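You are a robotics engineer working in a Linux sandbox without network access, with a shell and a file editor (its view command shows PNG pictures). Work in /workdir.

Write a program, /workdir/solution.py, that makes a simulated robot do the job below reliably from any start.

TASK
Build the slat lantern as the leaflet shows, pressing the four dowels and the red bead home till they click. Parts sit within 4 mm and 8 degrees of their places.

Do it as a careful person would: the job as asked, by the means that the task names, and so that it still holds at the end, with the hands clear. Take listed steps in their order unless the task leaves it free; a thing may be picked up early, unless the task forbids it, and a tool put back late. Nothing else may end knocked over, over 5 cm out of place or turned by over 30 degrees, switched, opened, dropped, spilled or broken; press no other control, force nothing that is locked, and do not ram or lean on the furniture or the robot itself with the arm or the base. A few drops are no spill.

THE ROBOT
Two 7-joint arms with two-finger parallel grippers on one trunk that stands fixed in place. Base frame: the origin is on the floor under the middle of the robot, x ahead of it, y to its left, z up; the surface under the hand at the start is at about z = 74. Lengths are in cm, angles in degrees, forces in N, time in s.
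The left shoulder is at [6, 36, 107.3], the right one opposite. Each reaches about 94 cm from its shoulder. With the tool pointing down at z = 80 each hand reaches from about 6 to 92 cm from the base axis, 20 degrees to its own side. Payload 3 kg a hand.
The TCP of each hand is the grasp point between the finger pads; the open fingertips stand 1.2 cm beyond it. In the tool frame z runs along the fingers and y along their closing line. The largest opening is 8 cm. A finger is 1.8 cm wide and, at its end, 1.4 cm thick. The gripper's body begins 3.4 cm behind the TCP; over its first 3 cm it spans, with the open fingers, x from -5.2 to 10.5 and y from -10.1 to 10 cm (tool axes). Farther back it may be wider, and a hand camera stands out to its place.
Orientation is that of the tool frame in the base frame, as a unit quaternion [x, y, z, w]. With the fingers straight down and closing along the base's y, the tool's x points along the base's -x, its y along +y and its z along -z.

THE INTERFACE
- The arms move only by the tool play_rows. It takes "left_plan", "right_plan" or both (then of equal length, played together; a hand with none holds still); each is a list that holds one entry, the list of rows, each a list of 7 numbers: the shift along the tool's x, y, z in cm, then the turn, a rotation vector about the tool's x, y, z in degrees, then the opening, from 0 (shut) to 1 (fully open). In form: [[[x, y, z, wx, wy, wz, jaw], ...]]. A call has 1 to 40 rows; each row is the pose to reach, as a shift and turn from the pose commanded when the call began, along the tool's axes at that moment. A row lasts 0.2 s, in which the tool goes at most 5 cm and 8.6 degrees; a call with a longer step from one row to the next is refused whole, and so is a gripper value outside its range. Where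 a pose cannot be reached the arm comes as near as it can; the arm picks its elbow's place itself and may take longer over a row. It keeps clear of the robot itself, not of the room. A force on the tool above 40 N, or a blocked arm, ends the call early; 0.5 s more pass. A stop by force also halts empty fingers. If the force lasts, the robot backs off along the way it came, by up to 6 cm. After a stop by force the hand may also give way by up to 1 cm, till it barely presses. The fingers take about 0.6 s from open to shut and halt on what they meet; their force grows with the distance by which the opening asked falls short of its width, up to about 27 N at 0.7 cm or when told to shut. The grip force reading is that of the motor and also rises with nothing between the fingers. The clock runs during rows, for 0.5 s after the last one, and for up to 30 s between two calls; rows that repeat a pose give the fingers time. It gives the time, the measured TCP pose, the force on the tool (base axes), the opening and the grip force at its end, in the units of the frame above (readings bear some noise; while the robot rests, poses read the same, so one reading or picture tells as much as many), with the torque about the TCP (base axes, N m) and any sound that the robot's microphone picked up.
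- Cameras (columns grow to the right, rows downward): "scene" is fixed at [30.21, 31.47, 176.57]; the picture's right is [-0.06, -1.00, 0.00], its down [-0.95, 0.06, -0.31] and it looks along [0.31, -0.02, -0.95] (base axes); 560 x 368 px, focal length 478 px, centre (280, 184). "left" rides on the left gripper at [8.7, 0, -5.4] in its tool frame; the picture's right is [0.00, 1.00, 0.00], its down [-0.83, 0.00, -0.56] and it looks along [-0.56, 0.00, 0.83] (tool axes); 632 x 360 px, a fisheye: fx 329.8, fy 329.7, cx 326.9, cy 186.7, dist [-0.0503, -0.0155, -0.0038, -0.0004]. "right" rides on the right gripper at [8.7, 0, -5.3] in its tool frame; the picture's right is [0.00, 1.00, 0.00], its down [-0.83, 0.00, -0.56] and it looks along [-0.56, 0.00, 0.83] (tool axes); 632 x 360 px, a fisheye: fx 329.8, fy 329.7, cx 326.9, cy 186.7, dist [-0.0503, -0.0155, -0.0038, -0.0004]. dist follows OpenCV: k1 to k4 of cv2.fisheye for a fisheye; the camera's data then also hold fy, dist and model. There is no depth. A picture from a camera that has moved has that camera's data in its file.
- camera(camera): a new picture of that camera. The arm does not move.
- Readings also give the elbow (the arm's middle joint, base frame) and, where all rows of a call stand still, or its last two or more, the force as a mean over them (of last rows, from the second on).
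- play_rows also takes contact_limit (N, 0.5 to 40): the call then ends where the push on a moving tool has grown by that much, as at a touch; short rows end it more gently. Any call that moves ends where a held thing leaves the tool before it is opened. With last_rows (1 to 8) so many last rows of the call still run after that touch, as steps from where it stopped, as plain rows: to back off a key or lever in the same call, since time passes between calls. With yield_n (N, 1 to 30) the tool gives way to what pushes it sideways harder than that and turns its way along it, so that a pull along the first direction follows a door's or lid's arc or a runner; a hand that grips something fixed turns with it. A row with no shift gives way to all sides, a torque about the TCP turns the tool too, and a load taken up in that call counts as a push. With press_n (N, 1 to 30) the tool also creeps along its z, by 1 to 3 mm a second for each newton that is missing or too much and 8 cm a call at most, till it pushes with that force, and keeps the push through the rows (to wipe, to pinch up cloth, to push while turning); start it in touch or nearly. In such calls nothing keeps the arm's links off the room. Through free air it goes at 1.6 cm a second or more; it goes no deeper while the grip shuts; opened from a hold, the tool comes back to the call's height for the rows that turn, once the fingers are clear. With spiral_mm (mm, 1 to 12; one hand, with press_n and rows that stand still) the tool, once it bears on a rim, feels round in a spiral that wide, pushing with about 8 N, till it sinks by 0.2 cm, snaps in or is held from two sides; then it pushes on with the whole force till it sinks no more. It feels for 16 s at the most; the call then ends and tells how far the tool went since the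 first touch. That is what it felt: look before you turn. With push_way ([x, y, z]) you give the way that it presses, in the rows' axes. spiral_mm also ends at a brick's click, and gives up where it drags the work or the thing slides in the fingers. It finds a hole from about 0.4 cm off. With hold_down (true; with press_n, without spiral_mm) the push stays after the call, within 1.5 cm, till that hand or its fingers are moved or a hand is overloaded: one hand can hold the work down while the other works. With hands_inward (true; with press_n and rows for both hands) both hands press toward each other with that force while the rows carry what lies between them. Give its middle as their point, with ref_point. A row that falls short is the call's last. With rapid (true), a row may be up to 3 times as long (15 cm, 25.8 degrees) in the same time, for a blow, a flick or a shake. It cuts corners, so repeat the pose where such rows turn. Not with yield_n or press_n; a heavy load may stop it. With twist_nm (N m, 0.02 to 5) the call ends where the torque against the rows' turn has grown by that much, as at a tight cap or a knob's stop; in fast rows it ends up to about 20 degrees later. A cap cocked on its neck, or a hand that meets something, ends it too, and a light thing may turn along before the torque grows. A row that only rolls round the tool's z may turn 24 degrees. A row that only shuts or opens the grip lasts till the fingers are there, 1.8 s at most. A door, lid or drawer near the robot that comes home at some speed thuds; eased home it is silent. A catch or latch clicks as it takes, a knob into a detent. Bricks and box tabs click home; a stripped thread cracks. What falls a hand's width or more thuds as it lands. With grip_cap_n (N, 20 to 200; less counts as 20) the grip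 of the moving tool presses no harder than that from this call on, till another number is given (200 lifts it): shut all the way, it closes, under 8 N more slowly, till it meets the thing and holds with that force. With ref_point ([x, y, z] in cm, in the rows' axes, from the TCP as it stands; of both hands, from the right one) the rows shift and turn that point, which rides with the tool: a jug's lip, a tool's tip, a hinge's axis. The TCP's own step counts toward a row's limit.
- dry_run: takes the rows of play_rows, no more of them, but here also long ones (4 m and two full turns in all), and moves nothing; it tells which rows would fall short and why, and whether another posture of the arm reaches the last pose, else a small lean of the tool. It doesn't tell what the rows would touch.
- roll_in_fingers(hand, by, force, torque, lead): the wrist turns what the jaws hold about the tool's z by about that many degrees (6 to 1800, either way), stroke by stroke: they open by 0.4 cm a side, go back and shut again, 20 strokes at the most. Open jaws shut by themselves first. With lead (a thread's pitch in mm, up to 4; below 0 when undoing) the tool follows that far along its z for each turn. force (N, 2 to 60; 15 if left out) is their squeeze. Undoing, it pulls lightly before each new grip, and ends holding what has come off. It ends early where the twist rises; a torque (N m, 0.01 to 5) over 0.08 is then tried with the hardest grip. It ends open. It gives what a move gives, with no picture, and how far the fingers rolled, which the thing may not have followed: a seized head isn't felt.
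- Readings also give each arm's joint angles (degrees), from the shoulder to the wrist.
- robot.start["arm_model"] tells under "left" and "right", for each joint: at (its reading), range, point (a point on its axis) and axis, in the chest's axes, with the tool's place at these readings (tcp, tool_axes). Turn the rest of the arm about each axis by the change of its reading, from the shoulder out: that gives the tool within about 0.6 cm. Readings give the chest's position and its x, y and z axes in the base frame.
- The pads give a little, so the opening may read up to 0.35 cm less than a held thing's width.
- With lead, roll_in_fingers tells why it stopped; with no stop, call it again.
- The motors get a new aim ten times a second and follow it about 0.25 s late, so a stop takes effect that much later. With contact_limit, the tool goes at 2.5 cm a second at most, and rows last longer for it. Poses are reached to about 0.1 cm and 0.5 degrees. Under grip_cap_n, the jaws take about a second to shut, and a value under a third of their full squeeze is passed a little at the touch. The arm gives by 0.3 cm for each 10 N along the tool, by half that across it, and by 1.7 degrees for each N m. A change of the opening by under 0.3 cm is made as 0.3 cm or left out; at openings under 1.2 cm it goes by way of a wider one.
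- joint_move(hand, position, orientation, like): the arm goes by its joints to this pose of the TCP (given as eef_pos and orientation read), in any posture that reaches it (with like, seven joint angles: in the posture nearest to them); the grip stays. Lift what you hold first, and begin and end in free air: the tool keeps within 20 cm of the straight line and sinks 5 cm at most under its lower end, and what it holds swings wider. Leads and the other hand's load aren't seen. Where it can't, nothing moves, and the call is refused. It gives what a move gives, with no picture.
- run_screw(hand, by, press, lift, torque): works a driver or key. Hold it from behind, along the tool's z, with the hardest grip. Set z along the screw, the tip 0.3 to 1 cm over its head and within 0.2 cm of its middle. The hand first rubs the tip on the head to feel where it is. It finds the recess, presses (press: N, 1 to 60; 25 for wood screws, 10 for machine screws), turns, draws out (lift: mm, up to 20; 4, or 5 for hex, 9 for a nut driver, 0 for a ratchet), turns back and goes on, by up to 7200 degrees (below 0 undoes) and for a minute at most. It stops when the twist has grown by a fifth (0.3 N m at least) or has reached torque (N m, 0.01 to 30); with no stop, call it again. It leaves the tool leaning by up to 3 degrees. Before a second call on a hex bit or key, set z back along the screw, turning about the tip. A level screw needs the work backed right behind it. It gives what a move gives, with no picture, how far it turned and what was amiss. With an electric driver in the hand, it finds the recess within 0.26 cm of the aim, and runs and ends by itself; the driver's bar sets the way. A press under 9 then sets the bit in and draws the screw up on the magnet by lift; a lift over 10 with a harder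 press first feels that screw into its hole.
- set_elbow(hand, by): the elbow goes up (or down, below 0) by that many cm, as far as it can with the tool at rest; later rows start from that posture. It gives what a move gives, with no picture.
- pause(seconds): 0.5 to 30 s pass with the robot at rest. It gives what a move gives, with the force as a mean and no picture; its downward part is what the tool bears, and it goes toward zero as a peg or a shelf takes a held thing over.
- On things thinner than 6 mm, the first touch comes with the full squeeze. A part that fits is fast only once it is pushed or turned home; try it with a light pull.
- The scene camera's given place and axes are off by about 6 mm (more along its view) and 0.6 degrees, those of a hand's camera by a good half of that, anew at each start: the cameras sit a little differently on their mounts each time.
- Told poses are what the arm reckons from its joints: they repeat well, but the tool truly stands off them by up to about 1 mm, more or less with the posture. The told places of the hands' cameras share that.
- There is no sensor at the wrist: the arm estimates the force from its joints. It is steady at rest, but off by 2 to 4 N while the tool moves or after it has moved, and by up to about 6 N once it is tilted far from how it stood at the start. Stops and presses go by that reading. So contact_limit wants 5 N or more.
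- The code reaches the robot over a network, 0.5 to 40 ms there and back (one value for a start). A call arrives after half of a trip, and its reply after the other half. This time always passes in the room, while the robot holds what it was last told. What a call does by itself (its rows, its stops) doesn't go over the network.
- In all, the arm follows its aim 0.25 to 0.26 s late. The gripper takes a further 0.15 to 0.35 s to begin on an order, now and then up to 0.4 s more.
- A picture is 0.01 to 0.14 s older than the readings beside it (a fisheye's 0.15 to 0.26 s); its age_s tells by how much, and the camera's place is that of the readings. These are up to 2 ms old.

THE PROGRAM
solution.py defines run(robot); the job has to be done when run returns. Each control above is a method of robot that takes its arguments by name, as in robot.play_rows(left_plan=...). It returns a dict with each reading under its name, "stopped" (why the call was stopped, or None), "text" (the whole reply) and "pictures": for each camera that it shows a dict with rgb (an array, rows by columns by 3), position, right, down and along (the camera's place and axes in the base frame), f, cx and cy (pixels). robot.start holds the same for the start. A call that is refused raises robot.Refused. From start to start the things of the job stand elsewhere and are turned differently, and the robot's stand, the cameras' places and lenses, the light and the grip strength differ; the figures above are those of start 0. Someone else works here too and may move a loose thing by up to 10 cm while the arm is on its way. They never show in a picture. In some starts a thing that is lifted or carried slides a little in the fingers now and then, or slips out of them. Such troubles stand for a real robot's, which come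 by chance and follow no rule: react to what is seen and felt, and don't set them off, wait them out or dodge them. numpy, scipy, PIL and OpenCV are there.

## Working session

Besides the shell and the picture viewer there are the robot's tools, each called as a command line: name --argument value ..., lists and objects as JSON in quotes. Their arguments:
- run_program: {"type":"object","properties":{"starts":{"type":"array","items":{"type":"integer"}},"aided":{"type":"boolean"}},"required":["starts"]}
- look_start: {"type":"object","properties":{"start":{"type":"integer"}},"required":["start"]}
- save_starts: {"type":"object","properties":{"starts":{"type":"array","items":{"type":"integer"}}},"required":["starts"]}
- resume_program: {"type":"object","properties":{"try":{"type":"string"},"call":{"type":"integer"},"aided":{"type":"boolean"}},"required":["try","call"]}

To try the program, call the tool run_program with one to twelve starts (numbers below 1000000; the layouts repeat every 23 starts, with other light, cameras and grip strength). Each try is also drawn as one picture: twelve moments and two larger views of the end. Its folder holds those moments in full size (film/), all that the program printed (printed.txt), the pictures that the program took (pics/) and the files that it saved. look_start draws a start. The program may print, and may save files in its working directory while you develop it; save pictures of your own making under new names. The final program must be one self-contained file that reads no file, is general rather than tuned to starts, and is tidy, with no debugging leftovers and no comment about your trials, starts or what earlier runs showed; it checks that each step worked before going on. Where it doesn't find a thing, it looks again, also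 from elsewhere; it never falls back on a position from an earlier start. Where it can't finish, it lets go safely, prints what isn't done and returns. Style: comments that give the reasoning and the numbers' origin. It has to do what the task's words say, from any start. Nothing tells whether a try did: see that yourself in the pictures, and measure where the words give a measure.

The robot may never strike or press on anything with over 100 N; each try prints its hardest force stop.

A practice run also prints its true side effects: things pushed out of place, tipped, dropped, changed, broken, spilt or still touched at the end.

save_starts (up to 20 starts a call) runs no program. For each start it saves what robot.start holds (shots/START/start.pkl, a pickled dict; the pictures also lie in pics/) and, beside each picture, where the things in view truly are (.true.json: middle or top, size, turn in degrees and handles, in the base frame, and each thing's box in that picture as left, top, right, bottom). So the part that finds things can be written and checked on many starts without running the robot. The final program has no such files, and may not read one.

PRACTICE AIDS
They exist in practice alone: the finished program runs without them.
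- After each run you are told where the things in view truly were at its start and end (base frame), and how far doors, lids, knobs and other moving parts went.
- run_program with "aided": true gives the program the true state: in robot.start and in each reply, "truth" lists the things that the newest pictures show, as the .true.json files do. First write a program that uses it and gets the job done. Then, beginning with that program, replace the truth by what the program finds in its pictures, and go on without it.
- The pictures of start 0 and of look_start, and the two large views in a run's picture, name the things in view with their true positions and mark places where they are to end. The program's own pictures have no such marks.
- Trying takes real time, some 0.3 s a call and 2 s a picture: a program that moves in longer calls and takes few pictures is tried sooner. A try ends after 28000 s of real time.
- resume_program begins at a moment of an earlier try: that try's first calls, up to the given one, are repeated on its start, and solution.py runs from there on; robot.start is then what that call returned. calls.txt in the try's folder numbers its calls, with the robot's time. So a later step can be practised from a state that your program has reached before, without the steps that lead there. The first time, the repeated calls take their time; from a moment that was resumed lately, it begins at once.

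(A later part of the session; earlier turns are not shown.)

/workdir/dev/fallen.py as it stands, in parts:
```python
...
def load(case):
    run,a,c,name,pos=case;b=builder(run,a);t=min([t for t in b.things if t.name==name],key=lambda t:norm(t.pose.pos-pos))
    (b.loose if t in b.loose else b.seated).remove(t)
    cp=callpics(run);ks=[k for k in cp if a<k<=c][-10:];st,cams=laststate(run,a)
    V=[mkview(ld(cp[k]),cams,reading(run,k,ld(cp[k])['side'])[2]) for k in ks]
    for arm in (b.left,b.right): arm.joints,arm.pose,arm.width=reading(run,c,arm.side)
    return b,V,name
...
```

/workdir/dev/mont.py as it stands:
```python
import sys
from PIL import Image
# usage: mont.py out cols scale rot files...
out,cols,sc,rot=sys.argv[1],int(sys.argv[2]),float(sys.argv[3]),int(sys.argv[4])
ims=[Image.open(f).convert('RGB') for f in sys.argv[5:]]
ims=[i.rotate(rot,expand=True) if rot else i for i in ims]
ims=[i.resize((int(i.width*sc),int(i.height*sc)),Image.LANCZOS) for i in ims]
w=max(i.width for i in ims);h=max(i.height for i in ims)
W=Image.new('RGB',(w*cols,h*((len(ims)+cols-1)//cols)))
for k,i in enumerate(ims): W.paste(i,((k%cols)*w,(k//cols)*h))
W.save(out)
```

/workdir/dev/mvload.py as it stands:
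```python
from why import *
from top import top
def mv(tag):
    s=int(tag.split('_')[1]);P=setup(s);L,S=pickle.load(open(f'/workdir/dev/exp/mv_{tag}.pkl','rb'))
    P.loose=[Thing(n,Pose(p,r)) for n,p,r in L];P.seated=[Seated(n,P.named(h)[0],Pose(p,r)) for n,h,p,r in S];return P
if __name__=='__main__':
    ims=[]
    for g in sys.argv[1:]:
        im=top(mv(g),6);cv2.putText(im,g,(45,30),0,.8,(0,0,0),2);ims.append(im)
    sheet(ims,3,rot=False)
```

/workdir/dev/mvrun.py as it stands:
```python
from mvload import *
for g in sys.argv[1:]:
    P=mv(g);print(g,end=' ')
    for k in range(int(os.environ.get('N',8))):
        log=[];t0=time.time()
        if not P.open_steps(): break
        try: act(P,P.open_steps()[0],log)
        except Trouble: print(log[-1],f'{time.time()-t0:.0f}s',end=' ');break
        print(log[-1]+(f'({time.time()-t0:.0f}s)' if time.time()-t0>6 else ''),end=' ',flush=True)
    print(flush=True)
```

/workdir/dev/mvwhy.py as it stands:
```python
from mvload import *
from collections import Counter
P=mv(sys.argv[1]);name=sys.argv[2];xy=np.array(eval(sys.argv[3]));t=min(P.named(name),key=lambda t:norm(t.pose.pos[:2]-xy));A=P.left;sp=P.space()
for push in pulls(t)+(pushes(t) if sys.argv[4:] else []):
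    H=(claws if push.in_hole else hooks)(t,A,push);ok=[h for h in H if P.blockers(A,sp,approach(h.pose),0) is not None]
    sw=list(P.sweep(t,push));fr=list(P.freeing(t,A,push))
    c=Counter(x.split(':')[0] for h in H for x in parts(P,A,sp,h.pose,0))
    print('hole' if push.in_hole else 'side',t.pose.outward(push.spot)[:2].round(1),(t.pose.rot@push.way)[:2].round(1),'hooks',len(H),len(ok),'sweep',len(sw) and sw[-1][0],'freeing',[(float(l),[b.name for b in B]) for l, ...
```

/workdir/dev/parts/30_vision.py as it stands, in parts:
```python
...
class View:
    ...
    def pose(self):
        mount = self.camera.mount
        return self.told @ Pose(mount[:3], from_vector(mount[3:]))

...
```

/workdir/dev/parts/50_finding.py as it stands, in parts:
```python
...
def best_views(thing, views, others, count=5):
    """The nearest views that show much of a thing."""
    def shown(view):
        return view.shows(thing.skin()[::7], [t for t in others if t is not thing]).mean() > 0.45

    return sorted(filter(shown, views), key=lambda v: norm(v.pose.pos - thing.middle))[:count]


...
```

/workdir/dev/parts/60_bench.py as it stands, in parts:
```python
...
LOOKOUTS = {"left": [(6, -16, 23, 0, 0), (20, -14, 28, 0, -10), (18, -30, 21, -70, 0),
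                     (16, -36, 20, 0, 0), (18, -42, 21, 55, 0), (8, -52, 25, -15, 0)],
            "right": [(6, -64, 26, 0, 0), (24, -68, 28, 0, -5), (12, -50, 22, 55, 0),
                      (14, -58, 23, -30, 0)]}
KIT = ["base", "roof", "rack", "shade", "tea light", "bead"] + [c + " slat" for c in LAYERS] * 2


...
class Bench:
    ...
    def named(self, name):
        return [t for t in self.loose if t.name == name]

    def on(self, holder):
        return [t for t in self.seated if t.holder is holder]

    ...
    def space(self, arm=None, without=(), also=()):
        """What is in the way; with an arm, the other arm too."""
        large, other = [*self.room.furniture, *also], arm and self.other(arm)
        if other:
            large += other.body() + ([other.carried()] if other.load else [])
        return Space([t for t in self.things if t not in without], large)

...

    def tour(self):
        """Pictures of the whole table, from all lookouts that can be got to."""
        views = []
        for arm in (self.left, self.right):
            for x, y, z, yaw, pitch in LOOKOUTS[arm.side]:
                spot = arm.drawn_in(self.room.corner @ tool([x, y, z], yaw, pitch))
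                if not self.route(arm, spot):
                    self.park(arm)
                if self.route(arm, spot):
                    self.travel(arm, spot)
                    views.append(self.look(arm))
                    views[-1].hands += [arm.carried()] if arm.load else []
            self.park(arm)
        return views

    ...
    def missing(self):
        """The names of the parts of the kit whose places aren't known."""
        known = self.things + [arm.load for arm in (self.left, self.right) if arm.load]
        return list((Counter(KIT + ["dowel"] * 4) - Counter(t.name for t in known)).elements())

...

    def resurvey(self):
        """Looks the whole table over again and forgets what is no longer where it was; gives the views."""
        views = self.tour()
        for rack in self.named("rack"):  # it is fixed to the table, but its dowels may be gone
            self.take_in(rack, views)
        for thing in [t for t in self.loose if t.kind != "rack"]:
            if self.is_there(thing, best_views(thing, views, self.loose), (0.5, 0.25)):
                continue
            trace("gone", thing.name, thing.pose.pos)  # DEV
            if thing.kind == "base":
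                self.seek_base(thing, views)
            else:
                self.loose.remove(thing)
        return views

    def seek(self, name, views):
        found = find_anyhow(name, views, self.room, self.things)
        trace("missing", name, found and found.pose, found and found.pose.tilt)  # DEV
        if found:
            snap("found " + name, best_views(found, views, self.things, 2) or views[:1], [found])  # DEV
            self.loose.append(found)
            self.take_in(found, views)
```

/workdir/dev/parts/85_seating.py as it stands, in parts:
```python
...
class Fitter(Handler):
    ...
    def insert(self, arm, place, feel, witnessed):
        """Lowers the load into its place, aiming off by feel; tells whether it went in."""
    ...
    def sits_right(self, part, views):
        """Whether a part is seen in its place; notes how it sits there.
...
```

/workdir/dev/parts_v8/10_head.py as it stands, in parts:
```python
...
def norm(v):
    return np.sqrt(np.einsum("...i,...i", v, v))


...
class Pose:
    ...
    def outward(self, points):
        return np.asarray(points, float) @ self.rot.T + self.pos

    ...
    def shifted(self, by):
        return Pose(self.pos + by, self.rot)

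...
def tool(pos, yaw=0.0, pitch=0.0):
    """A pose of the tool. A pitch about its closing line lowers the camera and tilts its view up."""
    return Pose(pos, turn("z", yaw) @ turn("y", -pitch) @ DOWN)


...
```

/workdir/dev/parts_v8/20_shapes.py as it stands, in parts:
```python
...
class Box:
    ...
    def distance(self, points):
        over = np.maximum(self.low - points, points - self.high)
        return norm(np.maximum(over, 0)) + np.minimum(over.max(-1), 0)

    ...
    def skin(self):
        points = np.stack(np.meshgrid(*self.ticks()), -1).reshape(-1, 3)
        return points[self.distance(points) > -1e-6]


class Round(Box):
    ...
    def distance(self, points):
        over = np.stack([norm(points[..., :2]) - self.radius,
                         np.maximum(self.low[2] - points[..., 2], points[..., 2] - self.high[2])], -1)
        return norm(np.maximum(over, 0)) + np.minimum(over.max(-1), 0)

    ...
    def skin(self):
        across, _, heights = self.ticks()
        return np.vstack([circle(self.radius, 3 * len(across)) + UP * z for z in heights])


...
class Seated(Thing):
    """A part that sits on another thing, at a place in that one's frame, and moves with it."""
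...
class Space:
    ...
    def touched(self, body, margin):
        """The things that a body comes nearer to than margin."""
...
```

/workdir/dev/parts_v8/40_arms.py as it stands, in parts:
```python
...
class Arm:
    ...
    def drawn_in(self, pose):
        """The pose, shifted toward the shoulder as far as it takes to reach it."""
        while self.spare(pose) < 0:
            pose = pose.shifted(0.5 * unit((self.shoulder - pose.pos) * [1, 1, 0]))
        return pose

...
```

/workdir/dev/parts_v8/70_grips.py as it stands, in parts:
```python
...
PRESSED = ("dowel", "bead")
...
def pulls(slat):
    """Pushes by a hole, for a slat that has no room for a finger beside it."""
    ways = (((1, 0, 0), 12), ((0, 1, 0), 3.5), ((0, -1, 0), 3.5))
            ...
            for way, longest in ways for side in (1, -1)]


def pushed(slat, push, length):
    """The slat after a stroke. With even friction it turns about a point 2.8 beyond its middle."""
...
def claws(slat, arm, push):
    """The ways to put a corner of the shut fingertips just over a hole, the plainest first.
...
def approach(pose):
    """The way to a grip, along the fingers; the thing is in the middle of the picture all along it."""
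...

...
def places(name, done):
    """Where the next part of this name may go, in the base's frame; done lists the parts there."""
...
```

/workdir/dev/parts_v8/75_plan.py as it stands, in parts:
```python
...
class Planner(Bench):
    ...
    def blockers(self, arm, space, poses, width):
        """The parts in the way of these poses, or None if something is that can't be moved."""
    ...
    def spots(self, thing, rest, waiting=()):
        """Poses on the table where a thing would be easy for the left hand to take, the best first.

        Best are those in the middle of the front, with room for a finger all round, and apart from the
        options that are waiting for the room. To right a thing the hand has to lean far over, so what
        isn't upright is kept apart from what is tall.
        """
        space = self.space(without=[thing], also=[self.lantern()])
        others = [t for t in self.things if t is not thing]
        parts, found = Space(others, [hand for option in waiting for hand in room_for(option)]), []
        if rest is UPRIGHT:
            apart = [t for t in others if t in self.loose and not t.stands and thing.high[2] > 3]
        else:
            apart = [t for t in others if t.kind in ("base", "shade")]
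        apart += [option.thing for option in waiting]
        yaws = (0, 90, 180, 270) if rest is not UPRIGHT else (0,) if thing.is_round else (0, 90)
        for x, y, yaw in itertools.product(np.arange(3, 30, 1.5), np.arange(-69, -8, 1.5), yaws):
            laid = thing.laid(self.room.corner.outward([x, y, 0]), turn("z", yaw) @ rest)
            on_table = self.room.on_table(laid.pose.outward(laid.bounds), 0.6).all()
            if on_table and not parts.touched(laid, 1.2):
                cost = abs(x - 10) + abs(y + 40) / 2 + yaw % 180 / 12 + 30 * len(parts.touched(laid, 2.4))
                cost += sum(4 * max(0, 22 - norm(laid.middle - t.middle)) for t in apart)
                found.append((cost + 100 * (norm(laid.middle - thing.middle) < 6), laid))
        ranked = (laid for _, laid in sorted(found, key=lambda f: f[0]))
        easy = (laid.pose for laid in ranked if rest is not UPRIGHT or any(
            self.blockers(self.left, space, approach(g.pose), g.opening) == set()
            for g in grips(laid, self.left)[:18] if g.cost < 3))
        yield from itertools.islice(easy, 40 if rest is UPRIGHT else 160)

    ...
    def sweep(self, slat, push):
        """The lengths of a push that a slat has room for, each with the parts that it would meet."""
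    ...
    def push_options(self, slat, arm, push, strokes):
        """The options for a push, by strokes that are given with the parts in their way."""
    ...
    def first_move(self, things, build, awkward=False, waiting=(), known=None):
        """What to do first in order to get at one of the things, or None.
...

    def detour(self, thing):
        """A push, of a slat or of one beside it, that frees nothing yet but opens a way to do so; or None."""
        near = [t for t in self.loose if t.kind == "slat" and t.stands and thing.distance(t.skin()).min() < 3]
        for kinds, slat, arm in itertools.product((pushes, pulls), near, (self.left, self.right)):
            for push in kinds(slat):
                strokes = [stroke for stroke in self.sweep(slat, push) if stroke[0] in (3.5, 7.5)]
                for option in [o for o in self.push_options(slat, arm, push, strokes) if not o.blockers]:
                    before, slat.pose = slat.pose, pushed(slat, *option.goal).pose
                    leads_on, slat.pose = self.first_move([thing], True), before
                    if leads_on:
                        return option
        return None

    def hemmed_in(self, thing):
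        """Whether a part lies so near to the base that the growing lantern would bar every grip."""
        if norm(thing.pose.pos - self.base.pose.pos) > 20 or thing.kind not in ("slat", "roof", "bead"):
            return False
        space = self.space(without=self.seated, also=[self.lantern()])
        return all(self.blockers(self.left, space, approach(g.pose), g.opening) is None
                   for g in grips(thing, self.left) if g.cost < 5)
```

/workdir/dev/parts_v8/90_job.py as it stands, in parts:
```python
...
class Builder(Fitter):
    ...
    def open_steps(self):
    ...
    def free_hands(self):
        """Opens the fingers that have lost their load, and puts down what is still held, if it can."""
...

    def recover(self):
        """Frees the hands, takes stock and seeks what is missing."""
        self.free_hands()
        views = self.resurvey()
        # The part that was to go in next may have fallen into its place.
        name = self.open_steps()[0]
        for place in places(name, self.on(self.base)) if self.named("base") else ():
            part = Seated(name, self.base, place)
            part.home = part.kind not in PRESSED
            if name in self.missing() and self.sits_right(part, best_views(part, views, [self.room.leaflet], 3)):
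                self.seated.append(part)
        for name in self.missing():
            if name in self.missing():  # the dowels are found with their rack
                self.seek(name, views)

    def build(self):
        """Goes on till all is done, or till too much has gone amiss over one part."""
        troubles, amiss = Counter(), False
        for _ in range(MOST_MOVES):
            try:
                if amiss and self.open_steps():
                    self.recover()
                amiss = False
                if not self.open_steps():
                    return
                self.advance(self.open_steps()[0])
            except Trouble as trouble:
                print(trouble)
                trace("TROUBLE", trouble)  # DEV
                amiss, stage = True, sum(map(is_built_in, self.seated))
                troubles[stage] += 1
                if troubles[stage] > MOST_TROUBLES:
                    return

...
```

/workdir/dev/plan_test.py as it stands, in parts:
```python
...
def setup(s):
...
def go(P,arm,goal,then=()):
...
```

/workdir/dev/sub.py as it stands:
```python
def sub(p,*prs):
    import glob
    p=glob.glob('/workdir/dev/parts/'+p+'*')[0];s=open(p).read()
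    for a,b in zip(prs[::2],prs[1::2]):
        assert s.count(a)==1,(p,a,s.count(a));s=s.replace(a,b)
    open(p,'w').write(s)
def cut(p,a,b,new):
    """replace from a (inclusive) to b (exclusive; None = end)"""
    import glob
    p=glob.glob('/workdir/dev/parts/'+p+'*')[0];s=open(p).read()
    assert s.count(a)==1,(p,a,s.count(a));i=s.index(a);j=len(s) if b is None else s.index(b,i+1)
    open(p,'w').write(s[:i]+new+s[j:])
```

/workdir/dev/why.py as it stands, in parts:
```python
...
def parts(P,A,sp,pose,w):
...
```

```bash
cd /workdir/dev && python3 - <<'EOF'
import pickle
st=pickle.load(open('/workdir/runs/030_start136/state0316.pkl','rb'))
pickle.dump((st['loose'],st['seated']),open('exp/mv_9_21_0.pkl','wb'))
EOF
python3 mvload.py 9_21_0 2_16_18; python3 mvwhy.py 9_21_0 "red slat" "(89.5,48)" 1; python3 mvwhy.py 9_21_0 "green slat" "(87.8,42.9)" 1; cat why.py plan_test.py
```

```text
hole [93.7 47.5] [ 1.  -0.1] hooks 0 0 sweep 6.5 freeing [] opts [] []
hole [85.2 48.7] [-1.   0.1] hooks 76 2 sweep 11.5 freeing [] opts [] 
hole [93.7 47.5] [0.1 1. ] hooks 0 0 sweep 3.5 freeing [] opts [] []
hole [85.2 48.7] [-0.1 -1. ] hooks 53 1 sweep 3.5 freeing [] opts [] 
hole [93.7 47.5] [-0.1 -1. ] hooks 0 0 sweep 3.5 freeing [] opts [] []
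hole [85.2 48.7] [0.1 1. ] hooks 9 0 sweep 2.5 freeing [] opts [] [('body/wall', 9), ('link/wall', 9), ('knob/wall', 9)]
side [89.4 47.2] [0.1 1. ] hooks 35 0 sweep 2.5 freeing [] opts [] [('body/stand', 32), ('body/leaflet', 28), ('body/wall', 27)]
side [89.6 49. ] [-0.1 -1. ] hooks 29 0 sweep 8.5 freeing [(5.5, ['green slat'])] opts [] [('body/wall', 27), ('knob/wall', 14), ('link/wall', 11)]
side [89.4 47.2] [0.5 0.8] hooks 35 0 sweep 2.5 freeing [] opts [] [('body/stand', 32), ('body/leaflet', 28), ('body/wall', 27)]
side [89.6 49. ] [-0.5 -0.8] hooks 29 0 sweep 9.5 freeing [(6.5, ['green slat'])] opts [] [('body/wall', 27), ('knob/wall', 14), ('link/wall', 11)]
side [89.4 47.2] [-0.3  1. ] hooks 35 0 sweep 2.5 freeing [] opts [] [('body/stand', 32), ('body/leaflet', 28), ('body/wall', 27)]
side [89.6 49. ] [ 0.3 -1. ] hooks 29 0 sweep 8.5 freeing [] opts [] [('body/wall', 27), ('knob/wall', 14), ('link/wall', 11)]
side [84.9 47.8] [0.1 1. ] hooks 107 1 sweep 2.5 freeing [] opts [] 
side [85.2 49.6] [-0.1 -1. ] hooks 76 0 sweep 3.5 freeing [] opts [] [('body/wall', 69), ('link/wall', 42), ('cam/wall', 40)]
side [93.8 46.6] [0.1 1. ] hooks 0 0 sweep 3.5 freeing [] opts [] []
side [94.1 48.4] [-0.1 -1. ] hooks 0 0 sweep 3.5 freeing [] opts [] []
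side [83.9 48.9] [ 1.  -0.1] hooks 137 8 sweep 6.5 freeing [] opts [] 
side [95.  47.3] [-1.   0.1] hooks 0 0 sweep 11.5 freeing [] opts [] []
hole [83.5 43.2] [-1.   0.1] hooks 82 15 sweep 11.5 freeing [(1.5, [])] opts [[]] 
hole [92.1 42.4] [ 1.  -0.1] hooks 0 0 sweep 8.5 freeing [(1.5, [])] opts [] []
hole [83.5 43.2] [-0.1 -1. ] hooks 58 7 sweep 3.5 freeing [] opts [] 
hole [92.1 42.4] [0.1 1. ] hooks 1 0 sweep 3.5 freeing [] opts [] [('body/stand', 1), ('body/wall', 1), ('body/leaflet', 1)]
hole [83.5 43.2] [0.1 1. ] hooks 31 0 sweep 3.5 freeing [] opts [] [('link/wall', 28), ('knob/wall', 18), ('wrist/wall', 17)]
hole [92.1 42.4] [-0.1 -1. ] hooks 7 0 sweep 3.5 freeing [(1.5, [])] opts [] [('body/stand', 8), ('body/leaflet', 7), ('link/leaflet', 4)]
side [87.9 43.7] [-0.1 -1. ] hooks 53 0 sweep 3.5 freeing [(1.5, [])] opts [] [('body/leaflet', 43), ('body/stand', 38), ('body/wall', 31)]
side [87.7 41.9] [0.1 1. ] hooks 58 0 sweep 7.5 freeing [] opts [] [('body/leaflet', 45), ('body/stand', 42), ('fing/leaflet', 32)]
side [87.9 43.7] [-0.5 -0.9] hooks 53 0 sweep 3.5 freeing [(1.5, [])] opts [] [('body/leaflet', 43), ('body/stand', 38), ('body/wall', 31)]
side [87.7 41.9] [0.5 0.9] hooks 58 0 sweep 8.5 freeing [] opts [] [('body/leaflet', 45), ('body/stand', 42), ('fing/leaflet', 32)]
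side [87.9 43.7] [ 0.3 -0.9] hooks 53 0 sweep 3.5 freeing [(1.5, [])] opts [] [('body/leaflet', 43), ('body/stand', 38), ('body/wall', 31)]
side [87.7 41.9] [-0.3  0.9] hooks 58 0 sweep 8.5 freeing [] opts [] [('body/leaflet', 45), ('body/stand', 42), ('fing/leaflet', 32)]
side [92.4 43.3] [-0.1 -1. ] hooks 8 0 sweep 3.5 freeing [(1.5, [])] opts [] [('body/stand', 12), ('body/leaflet', 8), ('cam/table', 5)]
side [92.2 41.5] [0.1 1. ] hooks 15 0 sweep 3.5 freeing [(1.5, [])] opts [] [('body/stand', 17), ('body/leaflet', 15), ('fing/stand', 14)]
side [83.4 44.1] [-0.1 -1. ] hooks 115 5 sweep 3.5 freeing [] opts [] 
side [83.3 42.3] [0.1 1. ] hooks 137 32 sweep 3.5 freeing [] opts [] 
side [93.4 42.3] [-1.   0.1] hooks 0 0 sweep 11.5 freeing [(1.5, [])] opts [] []
side [82.2 43.3] [ 1.  -0.1] hooks 164 40 sweep 8.5 freeing [(1.5, [])] opts [[]] 
import sys; sys.path.insert(0,'/workdir/dev')
from plan_test import *
def parts(P,A,sp,pose,w):
    out=[]
    for n,b,r in [('fing',A.finger_pair(pose,w),FINGER_ROOM)]+[(k,Thing('h',pose,[s]),BODY_ROOM) for k,s in zip('body box cam stalk link knob'.split(),HAND.solids)]+[(l.name,l,BODY_ROOM) for l in A.limbs(pose)]:
        for t in sp.touched(b,r):
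            d=min(t.distance(b.skin()).min(),b.distance(t.skin()).min());out.append(f'{n}/{t.name}:{d:.1f}')
    return out
def hard(s,name,xy):
    P=setup(s);t=min(P.named(name),key=lambda t:norm(t.pose.pos[:2]-xy));P.loose=[x for x in P.loose if x is t or x.kind!='slat'];return P,t
def explain(P,arm,goal,then=()):
    sp=P.space(arm)
    print('ROUTE',arm.side,'from',arm.pose.pos,to_vector(arm.pose.rot@DOWN),'to',goal.pos,to_vector(goal.rot@DOWN),'joints',arm.joints.round(),'spare %.1f %.1f roll %.0f %.0f steep %.0f'%(arm.spare(arm.pose),arm.spare(goal),arm.roll(arm.pose),arm.roll(goal),angle_between(goal.rot[:,2],-UP)))
    for nm,p in(('start',arm.pose),('goal',goal)):
        print(' ',nm,[t.name for t in in_way(arm,sp,p,load=arm.load,room=.1,limbs=False)],[t.name for t in in_way(arm,sp,p,load=arm.load,room=.35,limbs=False)],parts(P,arm,sp,p,arm.width))
    W=[];we=Postures.with_elbow
    def w2(*a): W.append(a);return we(*a)
    Postures.with_elbow=w2;r=P.route(arm,goal,then);Postures.with_elbow=we;print('  elbow tries',len(W),'ok' if r else 'NONE')
    for a in W[:1]+W[-1:]:
        poses=[arm.pose,*a[1],*then];j=arm.joints;k=0
        for u,v in zip(poses,poses[1:]):
            for p in arm.line(u,v,2.5):
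                j=arm.linkage.follow(j,p);T=[(l.name,t.name) for l in arm.limbs(arm.linkage.chain(j)[0],j) for t in sp.touched(l,BODY_ROOM)]
                if (T or arm.linkage.leeway(j)<3 or abs(j[2])>TWIST_MOST) and k<1: print('   bad',p.pos,j.round(),T);k+=1
        print('   end',j.round(),T,arm.linkage.leeway(j))
    return r
import sys,time; sys.path.insert(0,'/workdir/dev')
from lib import *
class R: pass
LEAF={3:(84,19.2),14:(84,17.3)}
def walk(arm,way,pace=2.5):
    n=0
    for st in way:
        if isinstance(st,Pose):
            for p in arm.line(arm.pose,st,pace)+[st]: arm.joints=arm.linkage.follow(arm.joints,p)
            arm.pose=st
        else: arm.pose,arm.joints=st;n+=1
    return n
def setup(s):
    r=R();r.start=pickle.load(open(f'/workdir/shots/{s}/start.pkl','rb'))
    P=Builder(r);o=offset(s);f=LEAF.get(s,(83.4,16))
    P.room=Room(standing(51.95,51.75+o),standing(f[0],f[1]+o))
    P.loose=[t for t in truethings(s) if t.name!='dowel'];rack=Thing('rack',standing(79.5,-6.5+o,90));P.loose.append(rack)
    P.seated=[Seated('dowel',rack,Pose([k*4,0,.4])) for k in(-1.5,-.5,.5,1.5)]
    for c in SURV:
        if c%23==s: P.loose+=[Thing(n,Pose(p,r)) for n,p,r in pickle.load(open(f'/workdir/dev/cal/cal{c}.pkl','rb'))[1] if n=='bead']
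    if not P.named('bead'): P.loose.append(Thing('bead',next(P.spots(Thing('bead',standing(0,0)),UPRIGHT))))
    walk(P.right,[P.right.rest]);walk(P.left,[tool([56,22,105],0,8)])
    for arm in (P.left,P.right):
        for x,y,z,yaw,pitch in LOOKOUTS[arm.side]:
            if go(P,arm,arm.drawn_in(P.room.corner@tool([x,y,z],yaw,pitch)))=='!': print('no lookout',arm.side,x,y)
        go(P,arm,arm.rest)
    return P
def go(P,arm,goal,then=()):
    w=P.route(arm,goal,then);L=''
    if not w: w=P.route_by_leap(arm,goal,then);L='LEAP'
    if not w and len(then)>1: w=P.route(arm,goal,then[:1]);L='SHORT'
    if not w: walk(arm,[goal]);return '!'
    top=max(p.pos[2] for p in w if isinstance(p,Pose))-max(arm.pose.pos[2],goal.pos[2])
    n=walk(arm,w);TW.append(abs(arm.joints[2]));J6.append(arm.joints[5])
    return L+'~'*n+(f'^{top:.0f}' if arm.load and top>2.6 else '')
TW=[];J6=[]
def act(P,name,log):
    try: o=P.next_option(name)
    except Trouble: log.append(f'NONE({name}@{[tuple(t.pose.pos[:2].round(1).tolist()) for t in P.named(name)]})');raise
    t=o.thing;A=o.arm;tag=f'{t.name[0]+t.name.split()[-1][0]}{"R" if A is P.right else ""}'+(f'p{o.grip.pitch}' if o.grip.pitch else '')+(f'o{o.grip.offset}' if o.grip.offset else '')
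    B=P.other(A)
    if not B.pose.close_to(B.rest): tag+=go(P,B,B.rest).replace('!','!park')
    A.width=o.grip.opening
    nxt=o.grip.pose.shifted(t.pose.rot@o.goal[0].way*o.goal[1]) if o.action=='push' else (o.goal.lifted(2) if o.action=='shift' else (P.base.pose@o.goal).lifted(aim_height(t.name)-o.goal.pos[2]))@held(t,o.grip.pose).pose.inverse()
    tag+=go(P,A,A.drawn_in(approach(o.grip.pose)[0]),[o.grip.pose,nxt]).replace('!','!route');walk(A,[o.grip.pose])
    if o.action=='push':
        pu,L=o.goal;w=t.pose.rot@pu.way;e=o.grip.pose.shifted(w*(L+.3));walk(A,[e,approach(e)[0]])
        t.pose=pushed(t,pu,L).pose;log.append(("PULL" if pu.in_hole else "PUSH")+f'{(w*L)[:2].round().astype(int)}{"@%.1f"%pu.spot[0] if pu.spot[0] else ""}:{tag}');return False
    load=held(t,o.grip.pose);A.width=width_of(load)
    (P.loose if t in P.loose else P.seated).remove(t)
    walk(A,[lift_off(t,o.grip.pose)]);A.load=load
    try:
        if o.action=='shift':
            p=o.goal;e=p@load.pose.inverse()
            tag+=go(P,A,e.lifted(1+slide_of(t.name)),[e]).replace('!','!carry');walk(A,[e,approach(e)[0]])
            t=Thing(t.name,p) if isinstance(t,Seated) else t;t.pose=p;t.pose=t.laid(t.middle,UPRIGHT).pose if 5<p.tilt<30 else p;P.loose.append(t);log.append('SHIFT'+('' if t.stands else 'end' if t.pose.rot[2,0]**2>.9 else 'side')+':'+tag+str(t.pose.pos[:2].round().astype(int)));return False
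        pl=o.goal;e=P.base.pose@pl@load.pose.inverse()
        tag+=go(P,A,e.lifted(aim_height(t.name)-pl.pos[2])).replace('!','!carry');e=e.lifted(entry(t.name)[1]-pl.pos[2]);walk(A,[e,A.drawn_in(approach(e)[0])])
        P.seated.append(Seated(t.name,P.base,pl));log.append(tag if tag[2:] else '.');return True
    finally: A.load=None
def whole(P,log,most=60):
    skip=set()
    for k in range(most):
        names=[n for n in P.open_steps() if n not in skip]
        if not names: return
        try: act(P,names[0],log)
        except Trouble:
            if names[0] not in('tea light','green slat'): return
            skip.add(names[0]);P.loose=[t for t in P.loose if t.name!=names[0]]
    log.append('LOOP')
if __name__=='__main__':
  for s in [int(a) for a in sys.argv[1:]]:
    t0=time.time();P=setup(s);log=[];whole(P,log)
    print(s,f'{time.time()-t0:.0f}s tw{max(TW):.0f} j6>{min(J6):.0f}',' '.join(log),flush=True)
```

View /workdir/v/a.png

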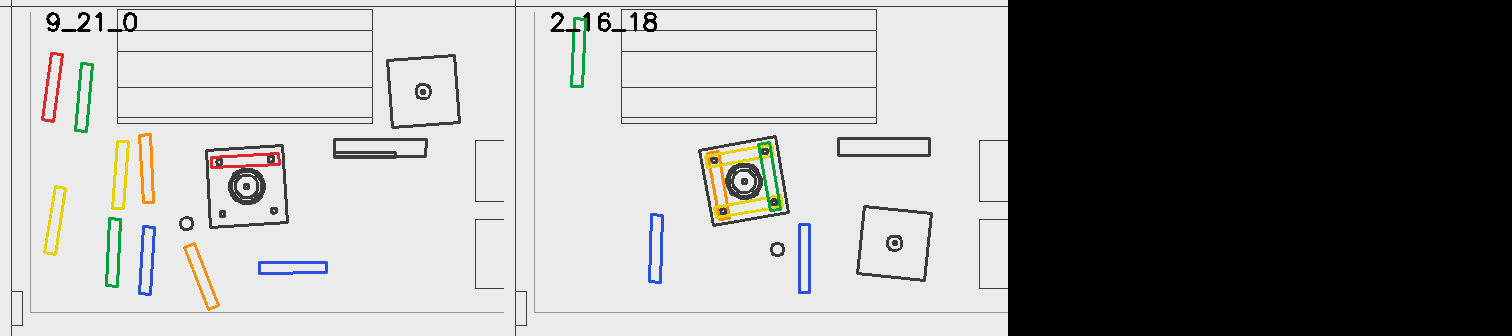

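```bash
cd /workdir/dev && cat > /tmp/d1.py <<'EOF'
import sys; sys.path.insert(0,'/workdir/dev')
from mvload import *
P=mv('9_21_0');P.loose=[t for t in P.loose if t.kind!='dowel'];t=P.named('red slat')[0];A=P.left;sp=P.space()
for push in pulls(t):
    H=claws(t,A,push);ok=[h for h in H if P.blockers(A,sp,approach(h.pose),0) is not None]
    if not ok: continue
    print(push.way,[(h.pitch,h.offset,[b.name for b in P.blockers(A,sp,approach(h.pose),0)]) for h in ok])
    S=list(P.sweep(t,push))
    for o in P.push_options(t,A,push,S):
        before,t.pose=t.pose,pushed(t,*o.goal).pose
        m=P.first_move([t],True);m2=m or P.first_move([t],True,True)
        print(o.goal[1],[b.name for b in o.blockers],t.pose.pos,round(t.pose.yaw),m and (m.action,m.thing.name),m2 and (m2.action,m2.thing.name),flush=True);t.pose=before
    rest=P.space(without=[t]);way=t.pose.rot@push.way
    for h in ok:
        print([(d,parts(P,A,rest,h.pose.shifted(way*d),0)) for d in (1.5,3.5,5.5,7.5)])
EOF
python3 /tmp/d1.py
```

```text
[-1  0  0] [(24, 255, []), (16, 270, [])]
1.5 [] [87.998 48.301 74.   ] -8 None None
2.5 [] [87.008 48.441 74.   ] -8 None None
3.5 [] [86.018 48.58  74.   ] -8 None None
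4.5 [] [85.028 48.72  74.   ] -8 None None
5.5 [] [84.037 48.86  74.   ] -8 None None
6.5 [] [83.047 48.999 74.   ] -8 None None
[(1.5, []), (3.5, ['body/wall:0.5']), (5.5, ['body/wall:0.2']), (7.5, ['body/wall:-0.1'])]
[(1.5, []), (3.5, []), (5.5, []), (7.5, ['box/wall:0.5'])]
[ 0 -1  0] [(16, 180, [])]
1.5 [] [89.463 47.51  74.   ] 4 None None
2.5 [] [89.511 47.149 74.   ] 11 None None
3.5 ['green slat'] [89.596 46.826 74.   ] 18 None ('push', 'green slat')
[(1.5, []), (3.5, []), (5.5, ['body/leaflet:-0.6']), (7.5, ['body/stand:-1.1', 'body/leaflet:-1.9'])]
```

```bash
cd /workdir/dev && cat > /tmp/e2.py <<'EOF'
import sys; sys.path.insert(0,'/workdir/dev')
from sub import *
cut('75','    def detour(self, thing):','    def hemmed_in(','''    def detour(self, thing):
        """A push, of a slat or of one beside it, that frees nothing yet but opens a way to do so; or else
        the one that brings a slat most toward the open middle of the front; or None."""
        near = [t for t in self.loose if t.kind == "slat" and t.stands and thing.distance(t.skin()).min() < 3]
        middle, best, most = self.room.corner.outward([10, -25, 0]), None, 0.5
        for kinds, slat, arm in itertools.product((pushes, pulls), near, (self.left, self.right)):
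            for push in kinds(slat):
                options = self.push_options(slat, arm, push, list(self.sweep(slat, push)))
                for option in [o for o in options if not o.blockers]:
                    before, after = slat.pose, pushed(slat, *option.goal).pose
                    slat.pose = after
                    leads_on = option.goal[1] in (3.5, 7.5) and self.first_move([thing], True)
                    slat.pose = before
                    if leads_on:
                        return option
                    gain = norm(before.pos - middle) - norm(after.pos - middle)
                    if gain > most:
                        best, most = option, gain
        return best

''')
EOF
python3 /tmp/e2.py; python3 - <<'EOF'
import pickle
L,S=pickle.load(open('exp/mv_9_21_0.pkl','rb'))
pickle.dump(([t for t in L if t[0]!='dowel'],S),open('exp/mv_9_21_0.pkl','wb'))
EOF
(time python3 mvrun.py 9_21_0) 2>&1 & (time N=6 python3 mvrun.py 2_16_18 1_5_6) 2>&1; wait
```

```text
2_16_18 NONE(green slat@[(95.3, 44.4)]) 3s 
9_21_0 PULL[-6  1]@-4.3:rsp16o270(11s) 1_5_6 SHIFT:gs^11[67 -4](14s) PUSH[ 0 -6]:rsp16o180(7s) . PULL[-3  0]@-4.3:rsp24o270(41s) SHIFT:ys~^5[62 -2](11s) SHIFT:os^11[62 -7](10s) PUSH[-1 -4]:ysp16o180(8s) SHIFT:ys~[ 62 -11](9s) SHIFT:gsp12o3~^11[ 62 -16](9s) PUSH[-4 -6]:rsp32o180~ 

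real	1m42.725s
user	1m41.979s
sys	0m0.060s
PUSH[ 0 -6]:yso180(106s) PULL[ 0 -4]@4.3:rsp24o180~(64s) SHIFT:bs~[55 11](25s) 

real	3m41.754s
user	3m39.625s
sys	0m0.065s
```

```bash
cd /workdir/dev && cat > /tmp/e3.py <<'EOF'
import sys; sys.path.insert(0,'/workdir/dev')
from sub import *
sub('75','''        Best are those in the middle of the front, with room for a finger all round, and apart from the
        options that are waiting for the room.''','''        Best are those in the middle of the front but back from its edge, with room for a finger all round,
        and apart from the options that are waiting for the room.''',
'''                cost = abs(x - 10) + abs(y + 40) / 2 + yaw % 180 / 12 + 30 * len(parts.touched(laid, 2.4))
''','''                cost = abs(x - 10) + 6 * max(0, 8 - x) + abs(y + 40) / 2 + yaw % 180 / 12
                cost += 30 * len(parts.touched(laid, 2.4))
''')
sub('60','''                      (14, -58, 23, -30, 0)]}
''','''                      (14, -58, 23, -30, 0)]}
ELSEWHERE = (5, -6, 0, 20, 0)  # added to these for a second look at what hasn't been found
''','''    def tour(self):
''','''    def tour(self, offset=0):
''','''in LOOKOUTS[arm.side]:
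''','''in np.add(LOOKOUTS[arm.side], offset):
''','''    def resurvey(self):
''','''    def resurvey(self, offset):
''','''        views = self.tour()
        for rack''','''        views = self.tour(offset)
        for rack''')
cut('90','    def recover(self):','    def build(self):','''    def seek_missing(self, views):
        """Seeks the parts whose places aren't known. The one that was to go in next may have fallen in."""
        name = self.open_steps()[0]
        for place in places(name, self.on(self.base)) if self.named("base") else ():
            part = Seated(name, self.base, place)
            part.home = part.kind not in PRESSED
            if name in self.missing() and self.sits_right(part, best_views(part, views, [self.room.leaflet], 3)):
                self.seated.append(part)
        for name in self.missing():
            # The dowels are found with their rack; until then, its edges could be taken for them.
            if name in self.missing() and (name != "dowel" or self.named("rack")):
                self.seek(name, views)

    def recover(self):
        """Frees the hands and takes stock; if something stays missing, from other places as well."""
        self.free_hands()
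        for offset in (0, ELSEWHERE):
            self.seek_missing(self.resurvey(offset))
            if not self.missing() or not self.open_steps():
                return

''')
sub('90','troubles, amiss = Counter(), False','troubles, amiss = Counter(), bool(self.missing())')
EOF
python3 /tmp/e3.py; cat > /tmp/lk.py <<'EOF'
import sys; sys.path.insert(0,'/workdir/dev')
from plan_test import *
for s in (0,5,13,20):
    P=setup(s);out=[]
    for arm in (P.left,P.right):
        for x,y,z,yaw,pitch in np.add(LOOKOUTS[arm.side],ELSEWHERE):
            out.append(go(P,arm,arm.drawn_in(P.room.corner@tool([x,y,z],yaw,pitch))) or '.')
        out.append(go(P,arm,arm.rest) or '|')
    print(s,out)
EOF
python3 /tmp/lk.py; for r in 134 138 131 135; do echo == $r; grep -B7 -A3 "TROUBLE" ../runs/030_start$r/trace.txt | cut -c1-210; done
```

```text
0 ['.', '.', '.', '.', '.', '.', '|', '.', '.', '.', '.', '|']
5 ['.', '.', '.', '.', '.', '.', '|', '.', '.', '.', '.', '|']
13 ['.', '.', '.', '.', '.', '.', '|', '.', '.', '.', '.', '|']
20 ['.', '.', '.', '.', '.', '.', '|', '.', '.', '.', '.', '|']
== 134
[229] load green slat 0.00 (-0.64,0.00,-0.69 r[ 0. 20.  0.])
[229] load green slat 0.01 (3.26,-0.11,-0.39 r[ 0.1 -4.2 -0.9])
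[229] load green slat 0.12 (0.22,-0.09,-0.97 r[ 0.1 17.8  0.2])
[229] load green slat 0.14 (-0.56,-0.08,-0.65 r[ 0.1 14.9  0.6])
[229] load green slat 0.00 (1.11,0.09,-1.03 r[  0.  -11.3  -0.6])
[231] lower stopped in row 7 (left hand): the force on the tool changed by as much as was asked; the commanded pose now lies on the row's line, as far along as the tool got [ 0.05 -0.03  0.37] [0.8 1.1 1.1] 1.7
[234] refit green slat 0.44 [-0.01  0.06  0.  ] 0.55
[234] TROUBLE the green slat hasn't stayed where it was put
[235] travel left 3 None [58.18 35.81 97.04] [ 14.    3.4 -13.9 130.4   1.2  46.6  -0.8] [ 16.09  35.5  138.39]
[237] travel left 3 None [ 72.07  37.82 101.98] [  8.9  29.3 -13.3  84.    6.   77.5  -5. ] [ 28.51  34.39 130.9 ]
[239] travel left 2 None [70.1  21.85 94.98] [ 13.6  25.9  -1.2 101.    0.5  53.2 -57.9] [ 26.7   31.21 132.1 ]
--
[434] gripped bead 1.98 [-1.   3.1  0. ] (0.02,-0.00,1.58 r[ -0.  179.9   0. ])
[435] lifted None 1.98 [ 0.4  2.2 -0.8]
[436] travel left 9 None [74.3  17.68 90.83] [10.6 38.   5.5 87.7 -4.2 54.5 -4.5] [ 31.3   30.5  127.11]
[437] lantern 0.69 [0.04 0.01 0.  ] -0.21 
[437] sits roof 0.67 [ 0.02  0.02 -0.04] (0.05,0.01,9.98 r[-0.   0.3  0.3]) top [ 0.07  0.02 13.58]
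[437] load bead 0.00 (0.00,0.00,0.00 r[0. 0. 0.])
[437] load bead 0.00 (0.00,0.00,0.00 r[0. 0. 0.])
[437] TROUBLE the bead isn't seen as it should sit in the fingers
[439] travel left 11 None [70.55  5.89 77.71] [28.8 51.9 -4.7 84.4  5.1 44.1 67.3] [ 32.51  22.22 120.41]
[440] load bead 1.00 (-0.05,0.04,-0.00 r[0. 0. 0.])
[442] lower stopped in row 7 (left hand): the force on the tool changed by as much as was asked; the commanded pose now lies on the row's line, as far along as the tool got [ 0.04 -0.05  0.41] [0.1 1.3 2.2] 2.0
== 138
[74] lifted None 0.77 [ 1.7  1.2 -2.3]
[76] travel right 22 None [59.89  4.21 79.74] [29.3 52.9 -3.3 81.3 46.9 70.9 45.6] [ 32.52 -21.59 119.79]
[77] load tea light 0.00 (0.00,0.00,0.00 r[ 0.  0. -0.])
[77] load tea light 0.00 (-0.00,0.00,-0.80 r[ 0.  0. -0.])
[77] load tea light 0.00 (1.40,0.00,-0.65 r[ -0. -20.  -0.])
[77] load tea light 1.00 (-0.23,0.01,1.01 r[-0. 17.  0.])
[79] lower stopped in row 4 (right hand): the force on the tool changed by as much as was asked; the commanded pose now lies on the row's line, as far along as the tool got [ 0.21 -0.14  1.56] [0.4 3.  0.2] 0.7
[80] TROUBLE something is in the way of the tea light
[81] travel right 7 None [54.9   0.15 78.78] [42.9 48.9 -9.1 85.6  9.5 73.4  0.3] [ 28.2  -17.12 121.89]
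[82] load tea light 1.00 (-0.29,0.09,-0.88 r[ 0.  -2.4 -0. ])
[84] lower stopped in row 7 (right hand): the force on the tool changed by as much as was asked; the commanded pose now lies on the row's line, as far along as the tool got [0.02 0.03 0.45] [-1.6  1.3  1.3] 0.7
--
[146] travel left 3 None [72.9  43.72 77.63] [-5.4 45.7 -1.3 96.1  1.2 38.3 -7.1] [ 34.19  38.81 123.39]
[147] load orange slat 1.00 (0.02,0.03,0.02 r[-0.1 -0.1 -0.3])
[149] lower stopped in row 7 (left hand): the force on the tool changed by as much as was asked; the commanded pose now lies on the row's line, as far along as the tool got [ 0.09 -0.04  0.38] [-0.8 -0.3  0.5] 
[152] refit orange slat 1.00 [-0.04 -0.01  0.  ] 0.33
[152] ===== shade : build shade left [63.76 11.6  74.  ] 0 0 7.30 (0.00,0.00,2.40 r[  -0.   -0. -105.])
[154] travel left 3 None [63.72 11.6  84.69] [ 16.   31.3   7.2 109.9  -5.9  39.4   3.8] [ 28.2  28.5 130. ]
[155] refit shade 0.00 [0. 0. 0.] 0.00
[155] TROUBLE the shade isn't where it was
[156] travel left 3 None [57.96 45.74 96.99] [ -4.5   4.2  -6.3 129.4   1.   46.3 -11.7] [ 16.38  37.69 138.2 ]
[158] travel left 3 None [ 71.93  47.75 102.01] [ -5.2  30.3  -5.8  81.6   1.1  77.8 -10.6] [ 28.92  38.9  130.41]
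[160] travel left 2 None [69.92 31.67 95.  ] [ -3.2  23.5   7.8 105.   -3.9  51.9 -63.6] [ 26.1   36.02 133.  ]
--
[481] ===== blue slat : build blue slat left [61.66 39.57 74.  ] 0 0 3.30 (0.00,4.30,8.40 r[  0.   0. 180.])
[485] travel left 2 None [61.68 39.57 81.95] [ 17.8  27.5 -20.3 124.8  18.5  30.3  62.5] [ 27.3   32.22 131.8 ]
[486] refit blue slat 1.00 [-0.01 -0.07  0.  ] -0.10
[487] down None [-0.07  0.04 -0.04] [-1.5 -1.3 -0.4] [ 14.2  36.2 -15.6 122.3  23.   24.   59.3]
[488] gripped blue slat 1.75 [-0.8 -1.1 -1.1] (0.02,-0.00,1.46 r[ -0.  179.9   0. ])
[489] lifted None 1.75 [ 0.  -0.3 -2.4]
[491] travel left 17 stopped in row 8 (left hand): the held thing left the tool; the commanded pose is now the measured one [64.16 34.77 79.33] [-15.5  33.3  15.8 118.9 -17.6  30.  -77.3] [ 29.71  40.2  129.39]
[491] TROUBLE the left hand was stopped on its way (stopped in row 8 (left hand): the held thing left the tool; the commanded pose is now the measured one)
[494] travel left 3 None [57.86 45.74 97.  ] [-21.2   4.2  10.6 129.6  -1.1  46.3  -9.8] [ 16.21  38.29 138.21]
[496] travel left 3 None [ 71.92  47.7  102.  ] [-16.9  30.7   9.4  81.2  -6.1  78.5  -6.5] [ 28.51  41.39 130.31]
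[498] travel left 2 None [69.87 31.71 94.97] [-18.2  25.2  24.3 105.  -12.7  52.5 -58.2] [ 26.29  39.1  132.71]
== 131
[80] spiral -0.74 [ 0.21  0.47 -0.74] [-0.6  1.4  9. ] False
[83] lantern 0.93 [0.11 0.4  0.  ] 0.77 
[83] sits shade 0.73 [0.03 0.12 0.  ] (0.11,-0.05,2.40 r[  -0.   -0. -120.]) top [ 0.11 -0.05  9.  ]
[83] ===== dowel : shift orange slat left [75.69 32.73 74.  ] 0 0 3.30 (59.40,14.30,74.00 r[0. 0. 0.])
[86] travel left 2 None [75.71 32.7  81.95] [ 4.1 44.6 -1.7 90.4  2.1 45.2  4.7] [ 34.01  34.22 124.  ]
[87] refit orange slat 0.99 [-0.02  0.02  0.  ] 0.09
[88] down stopped in row 16 (left hand): the force on the tool changed by as much as was asked; the commanded pose now lies on the row's line, as far along as the tool got [0.06 0.02 1.2 ] [1.1 0.6 0.9] [ 4.3 5
[89] TROUBLE the fingers met something on their way to the orange slat
[90] travel left 3 None [57.92 35.8  97.04] [  3.1   2.9  -2.9 131.    0.4  46.5   0.1] [ 15.79  35.9  138.4 ]
[92] travel left 3 None [ 71.9   37.67 102.01] [ 1.2 28.2 -3.2 84.7  1.2 76.9 -2.5] [ 28.18  36.01 131.3 ]
[94] travel left 2 None [69.95 21.89 94.95] [  3.7  26.1   9.9 101.2  -5.6  53.4 -53.8] [ 27.    33.2  132.09]
== 135
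[37] lower stopped in row 7 (left hand): the force on the tool changed by as much as was asked; the commanded pose now lies on the row's line, as far along as the tool got [0.03 0.02 0.29] [-0.5  0.3  1.5] 3.56
[40] lantern 0.84 [0.   0.01 0.  ] 0.03 
[40] sits tea light 0.98 [-0.   -0.01  0.  ] (-0.01,0.00,2.40 r[  -0.   -0. -105.]) top [-0.01  0.    5.9 ]
[40] ===== shade : shift blue slat left [74.3  33.04 74.  ] 0 0 3.30 (54.90,13.20,74.00 r[ -0.  -0. -90.])
[43] travel left 2 None [74.3  33.04 82.03] [ 1.3 42.2  1.4 94.9 -1.6 42.9  1.5] [ 33.3   35.2  125.19]
[44] refit blue slat 1.00 [-0.01  0.    0.  ] 0.00
[45] down stopped in row 16 (left hand): the force on the tool changed by as much as was asked; the commanded pose now lies on the row's line, as far along as the tool got [0.03 0.02 1.2 ] [-1.5  2.5  2.1] [ 1.
[46] TROUBLE the fingers met something on their way to the blue slat
[47] travel left 3 None [57.98 40.75 97.02] [ -4.3   3.2  -1.  130.6   0.   46.4  -5.4] [ 16.01  36.9  138.39]
[49] travel left 3 None [ 71.92  42.8  102.02] [-4.7 28.9 -1.3 83.6 -0.1 77.3 -5.7] [ 28.42  38.   130.99]
[51] travel left 2 None [69.84 26.72 94.94] [ -2.3  24.4  11.7 104.   -6.4  52.3 -57.7] [ 26.51  35.1  132.71]
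```

```bash
cd /workdir && grep "^\[2[12][0-9]\]" runs/030_start134/trace.txt | cut -c1-170 | tail -14 | head -9; grep "anyhow\|missing\|gone" runs/030_start13[15]/trace.txt | cut -c1-200 | head; python3 dev/mont.py v/a.png 2 0.7 0 runs/030_start134/s0229_put*.jpg runs/030_start134/s0437_nol*.jpg runs/030_start138/s0077_put*.jpg runs/030_start138/s0082_put*.jpg
```

```text
[220] ===== red slat : shift green slat left [77.2  42.11 74.  ] 0 0 3.30 (61.10,29.30,74.00 r[  0.   0. 180.])
[223] travel left 2 None [77.23 42.17 81.98] [  1.   47.9  -7.4  84.7   6.9  48.2 -12.3] [ 34.9   36.5  122.39]
[224] refit green slat 1.00 [0.06 0.1  0.  ] 0.05
[225] down None [ 0.   -0.03  0.  ] [-0.2  2.6  0.7] [  0.2  55.   -6.3  82.6   7.6  42.6 -12.7]
[226] gripped green slat 1.76 [-0.5  2.1 -0.4] (0.01,0.00,1.50 r[180.   -0.   -0.4])
[227] lifted None 1.76 [0.8 0.6 0.6]
[228] travel left 7 None [61.12 29.18 77.72] [ 15.5  31.6  -7.6 124.4   9.5  24.6   0.6] [ 28.92  30.79 129.89]
[229] load green slat 0.13 (-0.11,-0.04,-0.73 r[ 0.2 12.8  1.3])
[229] load green slat 0.12 (0.19,-0.08,-0.70 r[ 0.1 14.1  0.4])
runs/030_start131/trace.txt:[111] gone orange slat [75.66 32.74 74.  ]
runs/030_start131/trace.txt:[111] anyhow orange slat [(1.0, array([74.01, 35.21, 74.75]), 0, True), (1.01, array([74.01, 35.21, 74.75]), 0, True), (1.01, array([74.01, 35.21, 74.75]), 0, True), (0.54,
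runs/030_start131/trace.txt:[111] missing orange slat (74.01,35.21,74.00 r[   0.     0.  -177.7]) 0.00
runs/030_start135/trace.txt:[68] gone blue slat [74.29 33.05 74.  ]
runs/030_start135/trace.txt:[68] anyhow blue slat [(1.0, array([76.24, 35.46, 74.75]), 0, True), (1.0, array([76.23, 35.46, 74.75]), 0, True), (0.99, array([76.23, 35.46, 74.75]), 0, True), (0.74, arr
runs/030_start135/trace.txt:[68] missing blue slat (76.24,35.46,74.00 r[ 0.   0.  -1.7]) 0.00
```

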